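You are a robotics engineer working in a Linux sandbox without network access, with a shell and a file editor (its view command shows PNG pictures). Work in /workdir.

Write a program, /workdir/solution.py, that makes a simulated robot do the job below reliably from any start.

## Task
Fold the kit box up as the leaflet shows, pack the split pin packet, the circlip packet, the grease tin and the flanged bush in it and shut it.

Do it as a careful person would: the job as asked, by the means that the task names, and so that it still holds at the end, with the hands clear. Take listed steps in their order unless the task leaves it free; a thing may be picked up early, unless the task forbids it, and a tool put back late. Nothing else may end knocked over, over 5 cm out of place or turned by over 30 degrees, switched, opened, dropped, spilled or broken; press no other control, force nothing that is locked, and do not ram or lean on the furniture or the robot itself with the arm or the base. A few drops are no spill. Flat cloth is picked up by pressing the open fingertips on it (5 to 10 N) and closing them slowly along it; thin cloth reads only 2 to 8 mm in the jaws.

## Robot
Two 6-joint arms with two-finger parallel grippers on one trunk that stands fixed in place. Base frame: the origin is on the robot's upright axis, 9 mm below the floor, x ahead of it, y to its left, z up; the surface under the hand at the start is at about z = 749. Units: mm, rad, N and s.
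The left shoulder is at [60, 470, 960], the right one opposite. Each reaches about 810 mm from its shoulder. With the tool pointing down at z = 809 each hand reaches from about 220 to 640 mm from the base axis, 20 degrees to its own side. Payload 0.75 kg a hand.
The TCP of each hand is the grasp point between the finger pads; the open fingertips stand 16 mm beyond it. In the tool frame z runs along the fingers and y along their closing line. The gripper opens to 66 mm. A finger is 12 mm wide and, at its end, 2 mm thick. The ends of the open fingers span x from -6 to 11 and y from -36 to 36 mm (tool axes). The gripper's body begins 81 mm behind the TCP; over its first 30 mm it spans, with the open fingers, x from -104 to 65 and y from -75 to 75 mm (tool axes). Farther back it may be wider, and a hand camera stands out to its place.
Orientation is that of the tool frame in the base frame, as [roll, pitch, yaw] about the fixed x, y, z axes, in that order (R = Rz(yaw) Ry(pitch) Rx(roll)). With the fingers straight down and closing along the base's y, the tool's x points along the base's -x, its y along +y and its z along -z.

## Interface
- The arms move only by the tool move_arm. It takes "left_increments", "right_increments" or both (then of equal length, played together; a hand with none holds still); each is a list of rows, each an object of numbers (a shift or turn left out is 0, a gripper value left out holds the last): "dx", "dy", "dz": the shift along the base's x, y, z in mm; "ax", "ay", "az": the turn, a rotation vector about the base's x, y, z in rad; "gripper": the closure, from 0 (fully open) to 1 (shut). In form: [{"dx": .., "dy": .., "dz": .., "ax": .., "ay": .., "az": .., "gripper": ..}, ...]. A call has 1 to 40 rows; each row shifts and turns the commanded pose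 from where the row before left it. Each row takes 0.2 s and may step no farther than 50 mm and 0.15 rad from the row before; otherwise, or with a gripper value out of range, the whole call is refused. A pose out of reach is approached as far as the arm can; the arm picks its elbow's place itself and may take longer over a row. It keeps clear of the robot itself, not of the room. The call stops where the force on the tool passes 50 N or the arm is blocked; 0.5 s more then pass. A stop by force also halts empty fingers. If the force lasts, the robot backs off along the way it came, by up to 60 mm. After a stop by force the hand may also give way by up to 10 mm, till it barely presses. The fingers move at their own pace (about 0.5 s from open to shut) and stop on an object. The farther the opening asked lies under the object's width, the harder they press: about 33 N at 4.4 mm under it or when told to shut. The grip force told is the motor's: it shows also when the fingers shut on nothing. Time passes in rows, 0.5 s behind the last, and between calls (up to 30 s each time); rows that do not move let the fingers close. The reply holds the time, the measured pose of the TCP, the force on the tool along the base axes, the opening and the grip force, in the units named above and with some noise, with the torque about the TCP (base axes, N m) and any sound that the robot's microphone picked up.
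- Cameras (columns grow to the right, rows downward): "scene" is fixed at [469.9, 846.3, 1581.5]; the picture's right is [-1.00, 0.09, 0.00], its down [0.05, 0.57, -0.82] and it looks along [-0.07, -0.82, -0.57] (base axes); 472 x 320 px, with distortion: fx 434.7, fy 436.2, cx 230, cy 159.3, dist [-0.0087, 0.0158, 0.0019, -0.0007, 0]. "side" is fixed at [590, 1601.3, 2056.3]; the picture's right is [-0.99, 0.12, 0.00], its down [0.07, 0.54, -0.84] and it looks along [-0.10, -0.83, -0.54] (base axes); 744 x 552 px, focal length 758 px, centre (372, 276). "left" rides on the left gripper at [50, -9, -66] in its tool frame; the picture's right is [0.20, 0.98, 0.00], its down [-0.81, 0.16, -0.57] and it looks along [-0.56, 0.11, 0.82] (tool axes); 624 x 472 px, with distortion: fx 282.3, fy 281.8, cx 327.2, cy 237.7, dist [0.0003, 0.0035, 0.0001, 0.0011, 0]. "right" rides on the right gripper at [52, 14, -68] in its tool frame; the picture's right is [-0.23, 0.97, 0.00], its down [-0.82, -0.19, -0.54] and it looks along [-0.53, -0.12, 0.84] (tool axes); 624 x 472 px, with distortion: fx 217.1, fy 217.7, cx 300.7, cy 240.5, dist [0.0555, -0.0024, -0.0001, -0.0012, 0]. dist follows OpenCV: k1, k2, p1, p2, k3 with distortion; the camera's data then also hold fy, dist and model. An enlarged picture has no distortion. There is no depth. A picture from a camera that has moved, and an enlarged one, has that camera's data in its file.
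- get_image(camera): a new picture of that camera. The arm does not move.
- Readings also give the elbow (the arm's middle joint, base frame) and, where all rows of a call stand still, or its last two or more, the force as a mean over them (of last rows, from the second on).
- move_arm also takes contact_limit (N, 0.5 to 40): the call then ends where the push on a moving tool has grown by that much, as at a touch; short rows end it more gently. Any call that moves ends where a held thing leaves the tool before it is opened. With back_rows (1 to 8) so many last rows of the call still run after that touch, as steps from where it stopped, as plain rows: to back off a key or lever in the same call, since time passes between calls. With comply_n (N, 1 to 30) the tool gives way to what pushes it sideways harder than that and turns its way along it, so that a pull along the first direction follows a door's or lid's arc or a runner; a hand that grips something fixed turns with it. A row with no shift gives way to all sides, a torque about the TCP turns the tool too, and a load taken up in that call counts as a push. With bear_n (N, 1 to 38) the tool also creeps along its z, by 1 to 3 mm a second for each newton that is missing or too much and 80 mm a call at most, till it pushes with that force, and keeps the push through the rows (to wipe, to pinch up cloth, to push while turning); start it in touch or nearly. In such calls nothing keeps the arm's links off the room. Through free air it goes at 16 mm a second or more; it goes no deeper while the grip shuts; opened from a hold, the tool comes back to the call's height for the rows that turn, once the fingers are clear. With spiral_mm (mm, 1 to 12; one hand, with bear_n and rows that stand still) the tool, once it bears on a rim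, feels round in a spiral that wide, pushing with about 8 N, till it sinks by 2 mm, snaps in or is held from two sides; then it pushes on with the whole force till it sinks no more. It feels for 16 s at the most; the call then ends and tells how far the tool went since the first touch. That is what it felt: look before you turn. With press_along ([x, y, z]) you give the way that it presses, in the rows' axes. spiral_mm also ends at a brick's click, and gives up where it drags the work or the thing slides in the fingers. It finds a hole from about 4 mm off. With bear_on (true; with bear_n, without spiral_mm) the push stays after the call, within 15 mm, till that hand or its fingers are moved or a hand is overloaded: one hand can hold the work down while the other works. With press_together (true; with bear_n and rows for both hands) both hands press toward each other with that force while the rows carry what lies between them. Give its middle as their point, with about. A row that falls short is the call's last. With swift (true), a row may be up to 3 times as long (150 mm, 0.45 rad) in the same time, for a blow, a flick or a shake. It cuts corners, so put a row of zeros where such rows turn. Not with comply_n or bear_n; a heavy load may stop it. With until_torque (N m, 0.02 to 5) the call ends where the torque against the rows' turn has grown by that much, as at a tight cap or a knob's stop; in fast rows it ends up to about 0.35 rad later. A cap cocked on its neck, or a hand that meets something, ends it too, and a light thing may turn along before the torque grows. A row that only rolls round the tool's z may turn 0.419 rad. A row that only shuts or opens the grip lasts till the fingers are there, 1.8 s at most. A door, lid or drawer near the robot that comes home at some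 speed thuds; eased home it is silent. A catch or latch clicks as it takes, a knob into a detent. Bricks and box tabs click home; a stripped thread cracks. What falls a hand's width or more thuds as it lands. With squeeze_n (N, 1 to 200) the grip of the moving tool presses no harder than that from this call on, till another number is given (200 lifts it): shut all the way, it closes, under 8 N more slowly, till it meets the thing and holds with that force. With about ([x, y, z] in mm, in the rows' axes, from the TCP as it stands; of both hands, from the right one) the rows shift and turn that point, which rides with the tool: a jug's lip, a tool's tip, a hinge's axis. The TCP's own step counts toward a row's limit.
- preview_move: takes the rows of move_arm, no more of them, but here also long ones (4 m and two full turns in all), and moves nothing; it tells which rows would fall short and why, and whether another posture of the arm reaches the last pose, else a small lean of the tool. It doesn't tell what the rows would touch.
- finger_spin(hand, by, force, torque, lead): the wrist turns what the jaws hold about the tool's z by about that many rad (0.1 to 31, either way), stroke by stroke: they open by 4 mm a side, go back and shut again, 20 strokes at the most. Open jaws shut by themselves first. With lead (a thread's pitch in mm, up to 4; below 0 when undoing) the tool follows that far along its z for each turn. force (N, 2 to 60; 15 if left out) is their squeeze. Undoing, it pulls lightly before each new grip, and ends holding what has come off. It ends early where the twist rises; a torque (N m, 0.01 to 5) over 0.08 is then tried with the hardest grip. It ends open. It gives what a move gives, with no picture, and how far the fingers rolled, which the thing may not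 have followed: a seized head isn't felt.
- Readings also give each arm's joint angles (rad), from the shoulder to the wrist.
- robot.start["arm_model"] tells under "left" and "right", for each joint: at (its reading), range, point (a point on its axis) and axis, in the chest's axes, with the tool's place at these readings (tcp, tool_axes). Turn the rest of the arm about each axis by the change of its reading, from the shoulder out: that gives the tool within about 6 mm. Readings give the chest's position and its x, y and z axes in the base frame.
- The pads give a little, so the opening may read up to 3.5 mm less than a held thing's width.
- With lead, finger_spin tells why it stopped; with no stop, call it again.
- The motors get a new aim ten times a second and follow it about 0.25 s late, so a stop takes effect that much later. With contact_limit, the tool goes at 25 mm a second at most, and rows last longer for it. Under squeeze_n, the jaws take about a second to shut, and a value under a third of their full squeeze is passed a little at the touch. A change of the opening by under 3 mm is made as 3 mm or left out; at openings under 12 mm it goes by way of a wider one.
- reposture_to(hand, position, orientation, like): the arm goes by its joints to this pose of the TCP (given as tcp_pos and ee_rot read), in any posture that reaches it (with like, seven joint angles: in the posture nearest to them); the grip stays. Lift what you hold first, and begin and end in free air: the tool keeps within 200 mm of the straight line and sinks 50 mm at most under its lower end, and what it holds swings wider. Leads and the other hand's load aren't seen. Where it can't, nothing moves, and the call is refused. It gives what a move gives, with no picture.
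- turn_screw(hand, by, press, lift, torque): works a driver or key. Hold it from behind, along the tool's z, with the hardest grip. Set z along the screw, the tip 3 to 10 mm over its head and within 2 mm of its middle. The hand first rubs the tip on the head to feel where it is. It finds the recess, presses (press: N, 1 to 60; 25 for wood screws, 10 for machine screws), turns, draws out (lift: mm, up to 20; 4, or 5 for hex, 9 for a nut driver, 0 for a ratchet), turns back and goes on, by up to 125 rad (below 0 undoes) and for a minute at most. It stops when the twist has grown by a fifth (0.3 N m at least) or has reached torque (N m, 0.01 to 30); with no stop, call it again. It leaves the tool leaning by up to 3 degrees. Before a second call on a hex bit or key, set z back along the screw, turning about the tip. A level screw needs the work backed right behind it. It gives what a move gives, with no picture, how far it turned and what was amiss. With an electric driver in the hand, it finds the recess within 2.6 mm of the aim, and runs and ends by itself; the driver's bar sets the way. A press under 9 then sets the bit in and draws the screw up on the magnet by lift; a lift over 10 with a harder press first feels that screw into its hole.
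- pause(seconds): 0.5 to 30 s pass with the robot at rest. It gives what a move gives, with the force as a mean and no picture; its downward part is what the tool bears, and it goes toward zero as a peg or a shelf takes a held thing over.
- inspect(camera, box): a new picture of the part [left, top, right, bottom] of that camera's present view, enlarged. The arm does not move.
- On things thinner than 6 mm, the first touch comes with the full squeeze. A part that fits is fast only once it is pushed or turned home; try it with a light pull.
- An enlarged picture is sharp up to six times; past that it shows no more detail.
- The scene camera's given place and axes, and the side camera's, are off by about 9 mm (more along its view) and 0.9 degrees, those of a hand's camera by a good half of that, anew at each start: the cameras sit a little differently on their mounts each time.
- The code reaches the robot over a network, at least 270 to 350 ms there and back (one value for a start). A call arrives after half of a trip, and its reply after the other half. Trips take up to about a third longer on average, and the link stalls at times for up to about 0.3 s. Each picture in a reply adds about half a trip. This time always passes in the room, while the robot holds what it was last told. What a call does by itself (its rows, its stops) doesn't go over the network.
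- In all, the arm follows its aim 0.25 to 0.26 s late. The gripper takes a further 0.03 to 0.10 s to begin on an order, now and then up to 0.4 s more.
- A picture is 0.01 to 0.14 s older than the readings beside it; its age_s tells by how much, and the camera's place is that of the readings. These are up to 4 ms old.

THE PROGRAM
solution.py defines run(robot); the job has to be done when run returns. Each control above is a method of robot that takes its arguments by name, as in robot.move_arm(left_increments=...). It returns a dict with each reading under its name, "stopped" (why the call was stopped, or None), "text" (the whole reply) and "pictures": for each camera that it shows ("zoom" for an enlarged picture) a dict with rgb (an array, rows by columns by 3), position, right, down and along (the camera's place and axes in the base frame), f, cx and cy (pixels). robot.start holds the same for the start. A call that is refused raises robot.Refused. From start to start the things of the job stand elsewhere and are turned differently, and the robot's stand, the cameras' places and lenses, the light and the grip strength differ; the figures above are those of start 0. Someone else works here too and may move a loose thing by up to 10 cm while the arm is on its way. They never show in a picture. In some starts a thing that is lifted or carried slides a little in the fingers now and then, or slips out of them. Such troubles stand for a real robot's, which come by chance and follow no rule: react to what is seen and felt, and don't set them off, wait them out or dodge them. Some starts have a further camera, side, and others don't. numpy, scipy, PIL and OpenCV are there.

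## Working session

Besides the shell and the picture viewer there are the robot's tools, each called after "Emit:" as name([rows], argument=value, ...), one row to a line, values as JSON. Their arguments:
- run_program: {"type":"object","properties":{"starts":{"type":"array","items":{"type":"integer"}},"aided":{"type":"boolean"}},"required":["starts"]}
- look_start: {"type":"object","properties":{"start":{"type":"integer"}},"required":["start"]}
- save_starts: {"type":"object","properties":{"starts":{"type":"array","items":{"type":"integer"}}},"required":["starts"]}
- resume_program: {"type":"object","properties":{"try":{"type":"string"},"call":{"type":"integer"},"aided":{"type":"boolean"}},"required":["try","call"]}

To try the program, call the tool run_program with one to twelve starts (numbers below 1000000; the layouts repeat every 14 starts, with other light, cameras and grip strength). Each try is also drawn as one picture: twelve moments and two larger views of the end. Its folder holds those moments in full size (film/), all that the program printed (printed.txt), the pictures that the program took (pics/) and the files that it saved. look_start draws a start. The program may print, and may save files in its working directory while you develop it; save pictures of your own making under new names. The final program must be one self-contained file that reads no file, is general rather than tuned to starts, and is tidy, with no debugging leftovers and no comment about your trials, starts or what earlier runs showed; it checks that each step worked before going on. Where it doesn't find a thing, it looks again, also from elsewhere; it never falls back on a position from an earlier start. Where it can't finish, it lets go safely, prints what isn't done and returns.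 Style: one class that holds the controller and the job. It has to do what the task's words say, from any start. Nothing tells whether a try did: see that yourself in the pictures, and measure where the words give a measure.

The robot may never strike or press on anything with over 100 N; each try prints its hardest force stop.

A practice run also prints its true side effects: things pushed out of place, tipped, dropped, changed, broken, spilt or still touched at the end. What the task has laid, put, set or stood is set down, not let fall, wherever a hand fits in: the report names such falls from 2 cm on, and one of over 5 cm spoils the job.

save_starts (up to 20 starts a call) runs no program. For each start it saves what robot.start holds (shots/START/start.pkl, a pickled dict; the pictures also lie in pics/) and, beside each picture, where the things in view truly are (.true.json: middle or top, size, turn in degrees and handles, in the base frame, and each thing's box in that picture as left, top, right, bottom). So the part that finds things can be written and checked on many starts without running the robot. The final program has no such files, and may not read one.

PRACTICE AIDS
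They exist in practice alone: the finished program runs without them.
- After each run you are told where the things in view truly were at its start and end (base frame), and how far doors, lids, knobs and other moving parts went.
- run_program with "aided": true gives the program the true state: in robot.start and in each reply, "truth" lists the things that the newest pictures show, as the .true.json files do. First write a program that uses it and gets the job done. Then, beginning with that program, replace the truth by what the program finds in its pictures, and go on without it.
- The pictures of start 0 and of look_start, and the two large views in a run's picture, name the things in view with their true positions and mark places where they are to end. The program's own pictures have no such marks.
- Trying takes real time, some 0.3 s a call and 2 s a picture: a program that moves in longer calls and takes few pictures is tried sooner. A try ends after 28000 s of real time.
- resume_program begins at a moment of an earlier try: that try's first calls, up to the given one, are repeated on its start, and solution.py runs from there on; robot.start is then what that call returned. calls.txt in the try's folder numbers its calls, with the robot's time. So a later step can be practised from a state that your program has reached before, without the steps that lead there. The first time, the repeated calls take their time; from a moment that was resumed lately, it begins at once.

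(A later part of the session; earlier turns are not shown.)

```bash
cd /workdir && cat dev/core.py
```

```text
import itertools
import re

import cv2
import numpy as np
from scipy.ndimage import map_coordinates
from scipy.optimize import least_squares
from scipy.spatial import ConvexHull
from scipy.spatial.transform import Rotation

inv, norm, rad, deg = np.linalg.inv, np.linalg.norm, np.radians, np.degrees
EX, EY, EZ = np.eye(3)


def rx(a):
    c, s = np.cos(a), np.sin(a)
    return np.array([[1, 0, 0], [0, c, -s], [0, s, c]])


def ry(a):
    c, s = np.cos(a), np.sin(a)
    return np.array([[c, 0, s], [0, 1, 0], [-s, 0, c]])


def rz(a):
    c, s = np.cos(a), np.sin(a)
    return np.array([[c, -s, 0], [s, c, 0], [0, 0, 1]])


def turn(vector):
    return cv2.Rodrigues(np.array(vector, float))[0]


def turn_of(matrix):
    return Rotation.from_matrix(matrix).as_rotvec()


def pose(rotation=None, place=(0, 0, 0)):
    frame = np.eye(4)
    frame[:3, 3] = place
    if rotation is not None:
        frame[:3, :3] = rotation
    return frame


def put(frame, points):
    return np.asarray(points, float) @ frame[:3, :3].T + frame[:3, 3]


def unit(vector):
    vector = np.asarray(vector, float)
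    return vector / np.maximum(norm(vector, axis=-1, keepdims=True), 1e-9)


def blend(first, second, share):
    swing = turn(share * turn_of(second[:3, :3] @ first[:3, :3].T))
    return pose(swing @ first[:3, :3], first[:3, 3] + share * (second[:3, 3] - first[:3, 3]))


def lattice(spans, step):
    axes = [np.linspace(low, high, int(np.ceil((high - low) / step)) + 1) for low, high in spans]
    return np.stack(np.meshgrid(*axes, indexing='ij'), -1).reshape(-1, len(spans))


def sample(image, pixels):
    return map_coordinates(image, [pixels[..., 1], pixels[..., 0]], order=1, mode='constant')


# The arms. Joint angles are mirrored for the left arm so that both share one model.
HANDS = {'left': -1, 'right': 1}
OTHER = {'left': 'right', 'right': 'left'}
UPPER_ARM, FOREARM, HAND = np.array([59.55, 0, 300]), 300.0, 199.8
LOW = np.array([-3.05, -1.81, 0.25, -3.05, -1.83, -3.05])
HIGH = np.array([3.05, 1.22, 3.10, 3.05, 2.19, 3.05])
GIVE = np.array([18, 4, 4, 40, 15, 40]) * 1e-3      # rad per N m
TIP = pose(place=(4.2, 0, 16))                         # the fingertips in the tool frame
OPEN = 66.0
FINGER = np.array([(x, y, z) for z, xs, ys in (
    (16, (-2, 10), (0, 2)), (-32, (-18, 21), (3, 22)), (-50, (-25, 29), (5, 26)),
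    (-62, (-25, 27), (5, 26)), (-80, (-20, 15), (5, 26))) for x in xs for y in ys], float)
FINGER_FACES = np.unique(ConvexHull(FINGER).equations.round(3), axis=0)
BLOCKS = np.array([((-38, 32), (-75, 75), (-112, -81)), ((-106, -30), (-25, 25), (-135, -84)),
                   ((-32, 32), (-38, 38), (-225, -110)), ((36, 68), (-32, 32), (-92, -56))], float)
BALL = 34 * np.r_[np.eye(3), -np.eye(3), unit(list(itertools.product((1, -1), repeat=3)))]
SHELL = np.concatenate([lattice(block, 30) for block in BLOCKS])

# The blank, in its own frame: x to the right, y toward the lid, z up from the bench.
# Each panel: its parent, a point on its crease, the crease's axis and its outline.
CARD = 3.0


def both_halves(half):
    return half + [(-x, y) for x, y in reversed(half)]


PANELS = {
    'floor': (None, None, None, both_halves([(101.5, -71.5), (101.5, 71.5)])),
    'front': ('floor', (0, -71.5), -EX, both_halves([(103, -120.7), (103, -77.5), (101.5, -71.5)])),
    'top': ('front', (0, -120.7), -EX, both_halves([(99, -127.7), (99, -120.7)])),
    'inner': ('top', (0, -127.7), -EX, both_halves(
        [(39, -174.8), (41, -177.7), (71, -177.7), (73, -174.8), (96.4, -174.8), (99, -127.7)])),
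    'back': ('floor', (0, 71.5), EX, both_halves([(101.3, 71.5), (101.3, 120.7)])),
    'lid': ('back', (0, 120.7), EX, both_halves([(97, 120.7), (97, 254.2)])),
    'flap': ('lid', (0, 254.2), EX, both_halves([(92.4, 254.2), (80.3, 294.3)])),
}
for _s in (1, -1):
    for _name, _parent, _point, _axis, _outline in (
            ('side', 'floor', (101.5, 0), -_s * EY,
             [(101.5, -68.2), (150.7, -68.2), (150.7, 68.2), (101.5, 68.2)]),
            ('front ear', ('side', _s), (126.7, -68.2), -EX,
             [(104.5, -128.4), (138.8, -128.4), (148.7, -108.3), (148.7, -68.2), (104.5, -68.2)]),
            ('back ear', ('side', _s), (126.7, 68.2), EX,
             [(104.5, 68.2), (148.7, 68.2), (148.7, 104.3), (138.8, 124.5), (104.5, 124.5)]),
            ('wing', 'lid', (97, 187), -_s * EY,
             [(97, 126.8), (104.2, 128), (113.4, 133.7), (122.6, 144.1), (130.6, 157.1),
              (137.8, 171.3), (137.8, 231.2), (97, 247.3)])):
        PANELS[_name, _s] = (_parent, (_s * _point[0], _point[1]), _axis,
                             [(_s * x, y) for x, y in _outline][::_s])
CREASES = [name for name in PANELS if name != 'floor']


class Core:
    """Controller."""
    squeeze = 200

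    def __init__(self, robot):
        self.robot = robot
        self.now = robot.start
        chest = np.array(robot.start['chest position'])
        self.shoulder = {h: chest + robot.start['arm_model'][h]['point'][1] for h in HANDS}
        self.zero = {h: np.zeros(6) for h in HANDS}          # true joint angles less the readings
        self.mount = {}                                      # each hand camera in its tool frame
        self.aim = {h: self.reading(h) for h in HANDS}       # the commanded pose, as summed up here
        self.drift = {h: np.zeros(6) for h in HANDS}         # the way each joint last moved
        self.push = {h: np.zeros(3) for h in HANDS}
        self.width = {h: self.now[h + '_gripper_width'] for h in HANDS}
        self.goal = {h: self.joints(h) for h in HANDS}
        self.lag, self.lag_spread = {}, {}
        for hand in HANDS:
            self.lag[hand] = np.r_[0, 0, 8, 0, 0, 0, 2.5, 2, 6, 1.5, 3, 4, 2, 4, 2, 1.4, np.zeros(6)]
            spread = np.r_[3, 3, 4, 15, 15, 8, .5, .5, 5, 1, 2, 2, 1, 2, 1, .4, np.ones(6)]
            self.lag_spread[hand] = np.diag(spread ** 2)
            self.mount[hand] = inv(self.reading(hand)) @ self.lens_pose(robot.start['pictures'][hand])
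        self.fixed = {name: self.lens_pose(shot) for name, shot in robot.start['pictures'].items()
                      if name not in HANDS}
        self.lens = {name: {k: v for k, v in shot.items() if k != 'rgb'}
                     for name, shot in robot.start['pictures'].items()}
        self.box = None
        self.fold = dict.fromkeys(CREASES, 0.0)

    # ------------------------------------------------------------------ kinematics

    def chain(self, hand, q):
        """The joints' axes, a point on each axis, and the tool frame."""
        waist = rz(q[0])
        elbow = self.shoulder[hand] + waist @ ry(q[1]) @ UPPER_ARM
        fore = waist @ ry(q[1] + q[2]) @ rz(q[3])
        wrist = elbow + FOREARM * fore[:, 2]
        tool = fore @ ry(q[4]) @ rz(q[5])
        axes = np.array([EZ, waist[:, 1], waist[:, 1], fore[:, 2], fore[:, 1], tool[:, 2]])
        points = np.array([self.shoulder[hand]] * 2 + [elbow] + [wrist] * 3)
        return axes, points, pose(tool, wrist + HAND * tool[:, 2])

    def solve(self, hand, tool, near):
        """The joint angles nearest to `near` for a tool frame; out of reach, the stretched arm."""
        wrist = tool[:3, 3] - HAND * tool[:3, 2] - self.shoulder[hand]
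        upper, crank = norm(UPPER_ARM), np.arctan2(UPPER_ARM[0], UPPER_ARM[2])
        bend = np.arccos(np.clip((wrist @ wrist - upper ** 2 - FOREARM ** 2) / (2 * upper * FOREARM), -1, 1))
        lean = (np.arctan2(np.hypot(*wrist[:2]), wrist[2])
                - np.arctan2(FOREARM * np.sin(bend), upper + FOREARM * np.cos(bend)))
        waist = np.arctan2(wrist[1], wrist[0])
        m = (rz(waist) @ ry(lean + bend)).T @ tool[:3, :3]
        q = np.array([waist, lean - crank, bend + crank, np.arctan2(m[1, 2], m[0, 2]),
                      np.arccos(np.clip(m[2, 2], -1, 1)), np.arctan2(m[2, 1], -m[2, 0])])
        if near is None:
            return q
        flipped = q + [0, 0, 0, np.pi, -2 * q[4], np.pi]
        options = [near + (x - near + np.pi) % (2 * np.pi) - np.pi for x in (q, flipped)]
        return min(options, key=lambda x: np.abs(x - near).sum())

    def reading(self, hand):
        return pose(Rotation.from_euler('xyz', self.now[hand + '_ee_rot']).as_matrix(),
                    self.now[hand + '_tcp_pos'])

    def joints(self, hand):
        s = HANDS[hand]
        told = np.delete(self.now[hand + '_joint angles'], 2) * [s, 1, 1, s, 1, s]
        tool = self.reading(hand)
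        axes, points, model = self.chain(hand, told)
        miss = np.r_[(tool[:3, 3] - model[:3, 3]) / .1, turn_of(tool[:3, :3] @ model[:3, :3].T) / 1e-3]
        slope = np.r_[np.cross(axes, model[:3, 3] - points).T / .1, axes.T / 1e-3]
        return told + np.linalg.solve(slope.T @ slope + np.eye(6) / 7e-4 ** 2, slope.T @ miss)

    def tip_at(self, hand, q):
        return self.chain(hand, q + self.zero[hand])[2] @ TIP

    def joints_for(self, hand, tip, near):
        zero = self.zero[hand]
        return self.solve(hand, tip @ inv(TIP), None if near is None else near + zero) - zero

    def tip(self, hand):
        """Where the fingertips truly are."""
        return self.tip_at(hand, self.joints(hand))

    def wanted(self, hand):
        """Where the fingertips were last sent."""
        return self.tip_at(hand, self.goal[hand])

    # ------------------------------------------------------------------ motion

    def lag_terms(self, hand, q, drift, relief=0):
        """Maps the lag model (aim offset, sag, friction, local rest) to each joint's lag in rad."""
        axes, points, tool = self.chain(hand, q)
        weights = ((1, .79, .27 * points[1] + .73 * points[2]), (2, .73, .37 * points[2] + .63 * points[3]),
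                   (5, .96, put(tool, (-15, 0, -106))))
        load = np.zeros(6)
        for last, mass, place in weights:
            load[:last + 1] += (np.cross(place - points, -9.81e-3 * mass * EZ) * axes).sum(1)[:last + 1]
        slope = np.r_[np.cross(axes, tool[:3, 3] - points).T * 1e-3, axes.T * .2]
        offset = np.linalg.solve(slope.T @ slope + 1e-4 * np.eye(6), slope.T) * [1, 1, 1, .2, .2, .2]
        return 1e-3 * np.c_[offset, np.diag(load)[:, [1, 2, 4]], -np.diag(drift),
                            -np.eye(6)[1] * drift * np.abs(load - relief), np.eye(6)]

    def learn_lag(self, hand, travel):
        """Kalman update of the lag model from an arm at rest in free air."""
        q = self.joints(hand)
        terms = self.lag_terms(hand, q, self.drift[hand])
        axes, points, tool = self.chain(hand, q)
        slope = np.r_[np.cross(axes, tool[:3, 3] - points).T / .6, axes.T / 4e-3]
        miss = slope @ (q - self.solve(hand, self.aim[hand], q) - terms @ self.lag[hand])
        terms = slope @ terms
        spread = self.lag_spread[hand]
        spread[-6:, -6:] += np.diag([1, 2, 3, 2, 2, 2]) ** 2 * min(1, .1 + 3 * travel)
        gain = spread @ terms.T @ inv(terms @ spread @ terms.T + np.eye(6))
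        self.lag[hand] = self.lag[hand] + gain @ miss
        self.lag_spread[hand] = spread - gain @ terms @ spread

    def row(self, hand, q, push, width):
        """The rows that bring the joints to q, with the fingertips pushing as asked."""
        self.drift[hand] = np.clip(self.drift[hand] + (q - self.goal[hand]) / 8e-4, -1, 1)
        self.goal[hand], self.push[hand], self.width[hand] = q, push, width
        axes, points, tool = self.chain(hand, q)
        torque = np.cross(axes, (tool @ TIP)[:3, 3] - points) @ push * 1e-3
        order = q - self.lag_terms(hand, q, self.drift[hand], torque) @ self.lag[hand] + GIVE * torque
        aim, last = self.chain(hand, order)[2], self.aim[hand]
        self.aim[hand] = aim
        step = np.r_[aim[:3, 3] - last[:3, 3], turn_of(aim[:3, :3] @ last[:3, :3].T)]
        row = dict(zip(('dx', 'dy', 'dz', 'ax', 'ay', 'az'), step.tolist()))
        return dict(row, gripper=float(np.clip(1 - width / OPEN, 0, 1)))

    def play(self, tracks, free=True):
        """Plays one list of (joints, push, width) for each hand, a row for each entry."""
        before, length, done = dict(self.goal), max(map(len, tracks.values())), 0
        while done < length:
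            count = -(-(length - done) // -(-(length - done) // 40))
            rows = {hand + '_increments': [self.row(hand, *track[min(done + k, len(track) - 1)]) for k in range(count)]
                    for hand, track in tracks.items()}
            self.now = self.robot.move_arm(**rows, squeeze_n=self.squeeze)
            fault = self.now['stopped'] or next((key for key in self.now if 'out of reach' in key), None)
            if fault:
                for hand in tracks:
                    self.resume(hand)
                slip = re.search(r'row (\d+).*left the tool', fault)
                if not slip:
                    raise RuntimeError(f'a move fell short ({fault})')
                print('  slip stop', slip[1])
                count = int(slip[1]) - (done + int(slip[1]) == length)
            done += count
        for hand in tracks:
            if free and norm(self.push[hand]) < .01:
                self.learn_lag(hand, np.abs(self.goal[hand] - before[hand]).max())

    def resume(self, hand):
        """After a stop the commanded pose is unknown: take it up again from the readings."""
        self.row(hand, self.joints(hand), np.zeros(3), self.width[hand])
        self.lag_spread[hand][:6, :6] += np.diag([6, 6, 6, 20, 20, 20]) ** 2

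    def track(self, hand, tips, speed, push=None, width=None):
        """Rows through the fingertip poses, eased in and out; push and width change on the way."""
        rate, last = min(.55, speed / 60), self.wanted(hand)
        postures, places, times = [self.goal[hand]], [-1], [0]
        for index, tip in enumerate(tips):
            length, angle = norm(tip[:3, 3] - last[:3, 3]), norm(turn_of(tip[:3, :3] @ last[:3, :3].T))
            count = int(max(length / 8, angle / .03)) + 1
            for share in np.arange(1, count + 1) / count:
                q = self.joints_for(hand, blend(last, tip, share), postures[-1])
                times.append(times[-1] + max(length / count / speed, angle / count / rate,
                                             np.abs(q - postures[-1]).max() / rate / 1.2, 1e-3))
                postures.append(q)
                places.append(index - 1 + share)
            last = tip
        postures = np.array(postures)
        if (postures[1:] < LOW).any() or (postures[1:] > HIGH).any():
            raise RuntimeError(f'the {hand} hand cannot reach')
        count = int(np.ceil(times[-1] / .2)) + 2
        pace = np.minimum(1, np.minimum(np.arange(1, count + 1) / 2, np.arange(count, 0, -1) / 3))
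        pushes = np.vstack([self.push[hand], self.push[hand] if push is None else push])
        widths = np.atleast_1d(self.width[hand] if width is None else width)
        rows = []
        for share in np.cumsum(pace) / pace.sum():
            place = np.interp(share * times[-1], times, places)
            stage = share if len(pushes) == 2 else place + 1
< truncated 77 characters >) for column in postures.T]),
                         np.array([np.interp(stage, np.arange(len(pushes)), column) for column in pushes.T]),
                         np.interp(place, np.arange(len(widths)), widths)))
        return rows

    def move(self, hand, *tips, speed=100, push=None, width=None, free=True):
        self.play({hand: self.track(hand, tips or [self.wanted(hand)], speed, push, width)}, free)

    def settle(self, hand, within=1.0):
        for _ in range(3):
            if norm(self.tip(hand)[:3, 3] - self.wanted(hand)[:3, 3]) < within:
                break
            goal, self.goal[hand] = self.goal[hand], self.joints(hand)
            self.play({hand: [(goal, self.push[hand], self.width[hand])]})

    def swing(self, hand, q, width=None):
        """Goes through free air by the joints."""
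        start = self.goal[hand]
        tips = [self.tip_at(hand, start + share * (q - start)) for share in np.linspace(0, 1, 13)[1:]]
        self.move(hand, *tips, speed=170, width=width)

    # ------------------------------------------------------------------ cameras

    @staticmethod
    def lens_pose(shot):
        u, _, v = np.linalg.svd(np.c_[shot['right'], shot['down'], shot['along']])
        return pose(u @ v, shot['position'])

    @staticmethod
    def pixels(shot, points):
        """Projects points given in the camera's frame."""
        depth = np.maximum(points[..., 2], 1e-3)
        x, y = points[..., 0] / depth, points[..., 1] / depth
        k = shot.get('dist', np.zeros(5))
        r = np.minimum(x * x + y * y, 3.5)
        gain = 1 + r * (k[0] + r * (k[1] + r * k[4]))
        a, b = np.clip(x, -2, 2), np.clip(y, -2, 2)
        u = x * gain + 2 * k[2] * a * b + k[3] * (r + 2 * a * a)
        v = y * gain + 2 * k[3] * a * b + k[2] * (r + 2 * b * b)
        return np.stack([shot['f'] * u + shot['cx'], shot.get('fy', shot['f']) * v + shot['cy']], -1)

    def hulls(self, hand, q, width):
        """The arm as convex lumps, each given by its corners."""
        _, points, tool = self.chain(hand, q + self.zero[hand])
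        return ([put(tool, (FINGER + width / 2 * EY) * [1, s, 1]) for s in (1, -1)]
                + [put(tool, list(itertools.product(*block))) for block in BLOCKS]
                + [np.r_[points[k] + BALL, points[k + 1] + BALL] for k in (1, 2)])

    def shoot(self, camera, about=None, radius=200):
        """A picture with its true camera pose and a mask of what the arms leave in sight."""
        if about is None:
            shot = dict(self.robot.get_image(camera=camera)['pictures'][camera])
        else:
            lens = self.lens[camera]
            centre = put(inv(self.fixed[camera]), about)
            middle, reach = self.pixels(lens, centre), lens['f'] * radius / centre[2] * np.array([1.25, .85])
            size = 2 * np.array([lens['cx'], lens['cy']])
            frame = np.r_[np.clip(middle - reach, 0, size - 40), np.clip(middle + reach, 30, size - 10)]
            shot = dict(self.robot.inspect(camera=camera, box=[int(v) for v in frame])['pictures']['zoom'])
        shot['name'] = camera
        if camera in HANDS:
            shot['q'] = self.joints(camera)
            shot['pose'] = self.chain(camera, shot['q'] + self.zero[camera])[2] @ self.mount[camera]
        else:
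            shot['pose'] = self.fixed[camera]
        image = shot['rgb'].astype('f4')
        shot['tan'] = cv2.GaussianBlur(image[..., 0] - image[..., 2], (0, 0), .8)
        shot['hue'] = cv2.GaussianBlur(shot['tan'] / (image.sum(2) + 60), (0, 0), 1.5)
        hidden = np.zeros(image.shape[:2], 'u1')
        for hand in HANDS:
            lumps = self.hulls(hand, self.joints(hand), self.now[hand + '_gripper_width'])
            for lump in lumps[:2] if hand == camera else lumps:
                lump = put(inv(shot['pose']), lump)
                if lump[:, 2].max() > 20:
                    lump[:, 2] = np.maximum(lump[:, 2], 3)
                    corners = np.clip(self.pixels(shot, lump), -2e4, 2e4).astype('i4')
                    cv2.fillConvexPoly(hidden, cv2.convexHull(corners), 1)
        hidden[[0, -1]] = hidden[:, [0, -1]] = 1
        shot['free'] = 1 - cv2.dilate(hidden, np.ones((9, 9))).astype('f4')
        return shot

    # ------------------------------------------------------------------ the card in pictures

    @staticmethod
    def frames(fold):
        """Takes each panel from the flat blank to its folded place."""
        frames = {'floor': np.eye(4)}
        for name in CREASES:
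            parent, point, axis, _ = PANELS[name]
            swing, point = turn(axis * rad(fold[name])), np.array([*point, CARD / 2])
            frames[name] = frames[parent] @ pose(swing, point - swing @ point)
        return frames

    @staticmethod
    def hits(frames, eye, points):
        """How far along each ray from the eye (1 at its point) the card is first met."""
        first = np.full(len(points), np.inf)
        for name, frame in frames.items():
            back = inv(frame)
            start = put(back, eye)
            rays = put(back, points) - start
            share = ((CARD if start[2] > 0 else 0) - start[2]) / np.where(np.abs(rays[:, 2]) < 1e-9, 1e-9, rays[:, 2])
            spots = start[:2] + share[:, None] * rays[:, :2]
            ring = cv2.convexHull(np.array(PANELS[name][3], 'f4'))[:, 0]
            sides, offsets = np.roll(ring, -1, 0) - ring, spots[:, None] - ring
            inside = (sides[:, 0] * offsets[..., 1] - sides[:, 1] * offsets[..., 0] > -.5 * norm(sides, axis=1)).all(1)
            first = np.where(inside & (share > 0), np.minimum(first, share), first)
        return first

    def rims(self, shot, box, fold, step=5):
        """Points where a face of the card should be seen to end: panel, flat point, way out."""
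        frames, eye = self.frames(fold), put(inv(box), shot['pose'][:3, 3])
        owner, flat, outward, cut = [], [], [], []
        for index, (name, panel) in enumerate(PANELS.items()):
            seen_from = put(inv(frames[name]), eye)
            creases = [p for key, p in PANELS.items() if p[0] == name or key == name != 'floor']
            ring = np.c_[panel[3], np.full(len(panel[3]), CARD if seen_from[2] > 0 else 0)]
            for a, b in zip(ring, np.roll(ring, -1, 0)):
                length, way, sight = norm(b - a), unit(b - a), unit(seen_from - (a + b) / 2)
                if length < 8 or abs(sight[2]) < .15:
                    continue
                out = np.cross(way, EZ)
                creased = any(abs(p[2] @ way) > .99 and abs((a[:2] - p[1]) @ out[:2]) < 1 for p in creases)
                for along in np.linspace(2.5, length - 2.5, int(length / step) + 1):
                    owner.append(index)
                    flat.append(a + along * way)
                    outward.append(out)
                    cut.append(not creased and CARD * (sight @ out) * shot['f'] > 1.5 * norm(seen_from - a))
        owner, flat, outward, cut = map(np.array, (owner, flat, outward, cut))
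        points = self.folded(frames, owner, flat)
        far = norm(points - eye, axis=1)
        clear = self.hits(frames, eye, self.folded(frames, owner, flat - 2 * outward)) > 1 - 2 / far
        clear &= self.hits(frames, eye, points) > 1 - 2 / far
        alone = np.all([np.isinf(self.hits(frames, eye, self.folded(frames, owner, flat + d * outward)))
                        for d in (3, 7)], 0)
        local = put(inv(shot['pose']) @ box, points)
        keep = clear & (cut | alone) & (local[:, 2] > .55 * norm(local[:, :2], axis=1))
        return owner[keep], flat[keep], outward[keep]

    @staticmethod
    def folded(frames, owner, flat):
        stack = np.array([frames[name] for name in PANELS])[owner]
        return np.einsum('nij,nj->ni', stack[:, :3, :3], flat) + stack[:, :3, 3]

    def match(self, shot, box, fold, reach):
        """Looks across each expected rim, `reach` pixels either way, for the end of the card's colour."""
        owner, flat, outward = self.rims(shot, box, fold)
        frames, view = self.frames(fold), inv(shot['pose']) @ box
        spot, ahead, beyond = (self.pixels(shot, put(view, self.folded(frames, owner, flat + d)))
                               for d in (0, np.cross(outward, EZ), outward))
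        across = unit((ahead - spot)[:, ::-1] * [1, -1])
        across *= np.sign((across * (beyond - spot)).sum(1))[:, None]
        steps = np.arange(-reach - 1, reach + 1.1, .5)
        line = spot[:, None] + across[:, None] * steps[:, None]
        tan = sample(shot['tan'], line)
        fall = (tan[:, :-2] - tan[:, 2:]) * (sample(shot['free'], line)[:, 1:-1] > .99)
        peak = (fall * (1 - .5 * (steps[1:-1] / (reach + 1)) ** 2))[:, 1:-1].argmax(1) + 1
        a, b, c = (fall[np.arange(len(spot)), peak + k] for k in (-1, 0, 1))
        shift = steps[peak + 1] + np.clip(.25 * (a - c) / np.minimum(a - 2 * b + c, -1e-6), -.5, .5)
        sought = sample(shot['free'], spot) > .99
        found = sought & (b > 3) & (b >= a) & (b >= c)
        return dict(owner=owner[found], flat=flat[found], across=across[found], sought=owner[sought],
                    spot=(spot + across * shift[:, None])[found])

    def misses(self, shot, found, view, frames):
        """How many pixels each matched rim lies from where a model puts it."""
        model = self.pixels(shot, put(view, self.folded(frames, found['owner'], found['flat'])))
        return ((model - found['spot']) * found['across']).sum(1)

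    def align(self, shot, slack):
        """The camera's pose from the flat blank, starting up to `slack` rad off."""
        _, flat, outward = self.rims(shot, self.box, self.fold, step=8)
        view, frames = inv(shot['pose']) @ self.box, self.frames(self.fold)
        grid = np.arange(-slack, slack + 1e-6, 4 / shot['f'])
        swings = Rotation.from_rotvec(list(itertools.product(grid, grid, np.linspace(-.6, .6, 5) * slack))).as_matrix()
        inner, outer = (self.pixels(shot, put(view, flat + d * outward) @ swings.transpose(0, 2, 1)) for d in (-4, 4))
        score = (np.clip(sample(shot['hue'], inner) - sample(shot['hue'], outer), -.06, .06)
                 * sample(shot['free'], inner) * sample(shot['free'], outer)).sum(1)
        shot['pose'] = shot['pose'] @ pose(swings[score.argmax()].T)
        for reach in (10, 5, 3, 2):
            found, start = self.match(shot, self.box, self.fold, reach), shot['pose']

            def moved(x):
                return start @ pose(turn(x[:3] / 200), x[3:])
            fit = least_squares(lambda x: np.r_[self.misses(shot, found, inv(moved(x)) @ self.box, frames), x * .03],
                                np.zeros(6), loss='cauchy', f_scale=reach / 5)
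            shot['pose'] = moved(fit.x)
        shot['weight'] = np.linalg.cholesky(inv(.4 * inv(fit.jac.T @ fit.jac + 1e-4 * np.eye(6)) + .1 * np.eye(6))).T
        good = (np.abs(fit.fun[:-6]) < .8).sum()
        return good > 50 and good > .6 * len(found['sought'])

    # ------------------------------------------------------------------ calibration

    def park(self, hand):
        """Lifts the hand and draws it back to its own side."""
        self.swing(hand, np.array([.3 * HANDS[hand] - .25 * (hand == 'left'), -.2, 1.85, 0, 1.45, 0]))

    def viewpoints(self, hand, count):
        """Postures that look at the blank and between them pin down the joints' zero errors."""
        random, middle = np.random.default_rng(0), put(self.box, (0, 40, 0))
        heading = np.arctan2(*(middle - self.shoulder[hand])[1::-1])
        options = []
        for _ in range(4000):
            lean = turn((random.uniform(-.7, .7), random.uniform(-.9, .35), 0))
            tool = rz(heading) @ lean @ rz(random.uniform(-1.7, 1.7)) @ ry(np.pi)
            sight = tool @ self.mount[hand][:3, :3] @ unit((0, -.35, 1))
            place = middle - sight * random.uniform(200, 340) - tool @ self.mount[hand][:3, 3]
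            q = self.solve(hand, pose(tool, place), None)
            wrist = place - HAND * tool[:, 2]
            if (q[2] > .55 and .45 < q[4] < 2 and abs(q[3]) < 1.3 and abs(q[5]) < 2 and sight[2] < -.6
                    and place[2] > middle[2] + 110 and min(place[0], wrist[0]) > 260
                    and put(inv(self.box), wrist)[1] < 200):
                axes, points, frame = self.chain(hand, q)
                eye = put(frame, self.mount[hand][:3, 3])
                axes, points = np.r_[axes, tool.T, [EZ]], np.r_[points, [eye] * 3, [middle]]
                slope = np.c_[np.r_[np.cross(axes, eye - points).T, 200 * axes.T] * .03,
                              np.r_[np.c_[tool, np.eye(3)], np.zeros((3, 6))] * 5]
                options.append((q, slope.T @ slope))
                if len(options) == 150:
                    break
        known, chosen = np.eye(16), []
        for _ in range(min(count, len(options))):
            q, gain = options.pop(int(np.argmax([np.linalg.slogdet(known + gain)[1] for _, gain in options])))
            known = known + gain
            chosen.append(q)
        return sorted(chosen, key=lambda q: q[5])

    def calibrate(self):
        """Finds the joints' zero errors, the cameras' seats and the blank's pose in one fit."""
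        told, rough, views = dict(self.mount), self.box, []
        spread = np.r_[np.tile([.03, .015, .02, .05, .05, .05, .008, .008, .008, 4, 4, 4], 2), .1, 30, 30, 20]

        def unpack(x):
            x = x * spread
            for k, hand in enumerate(HANDS):
                own = x[12 * k:12 * k + 12]
                self.zero[hand], self.mount[hand] = own[:6], told[hand] @ pose(turn(own[6:9]), own[9:])
            self.box = rough @ pose(rz(x[24]), x[25:])

        def errors(x):
            unpack(x)
            parts = [x]
            for hand, q, seen, weight in views:
                gap = inv(self.box @ seen) @ self.chain(hand, q + self.zero[hand])[2] @ self.mount[hand]
                parts.append(weight @ np.r_[200 * turn_of(gap[:3, :3]), gap[:3, 3]])
            return np.concatenate(parts)

        x = np.zeros(len(spread))
        for hand in ('right', 'left'):
            for q in self.viewpoints(hand, 9):
                self.swing(hand, q, width=OPEN)
                self.now = self.robot.pause(seconds=.5)
                shot = self.shoot(hand)
                if self.align(shot, .14 if sum(view[0] == hand for view in views) < 4 else .05):
                    views.append((hand, shot['q'], inv(self.box) @ shot['pose'], shot['weight']))
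                    x = least_squares(errors, x, loss='soft_l1', f_scale=2, max_nfev=15).x
                    unpack(x)
            self.park(hand)
        rest = errors(x)[len(x):].reshape(-1, 6)
        print('calibration', len(views), np.round(norm(rest, axis=1), 1))
        for camera in self.fixed:
            shot = self.shoot(camera, put(self.box, (0, 50, 0)), 240)
            if self.align(shot, .04):
                self.fixed[camera] = shot['pose']
            else:
                print('no fit', camera)
```

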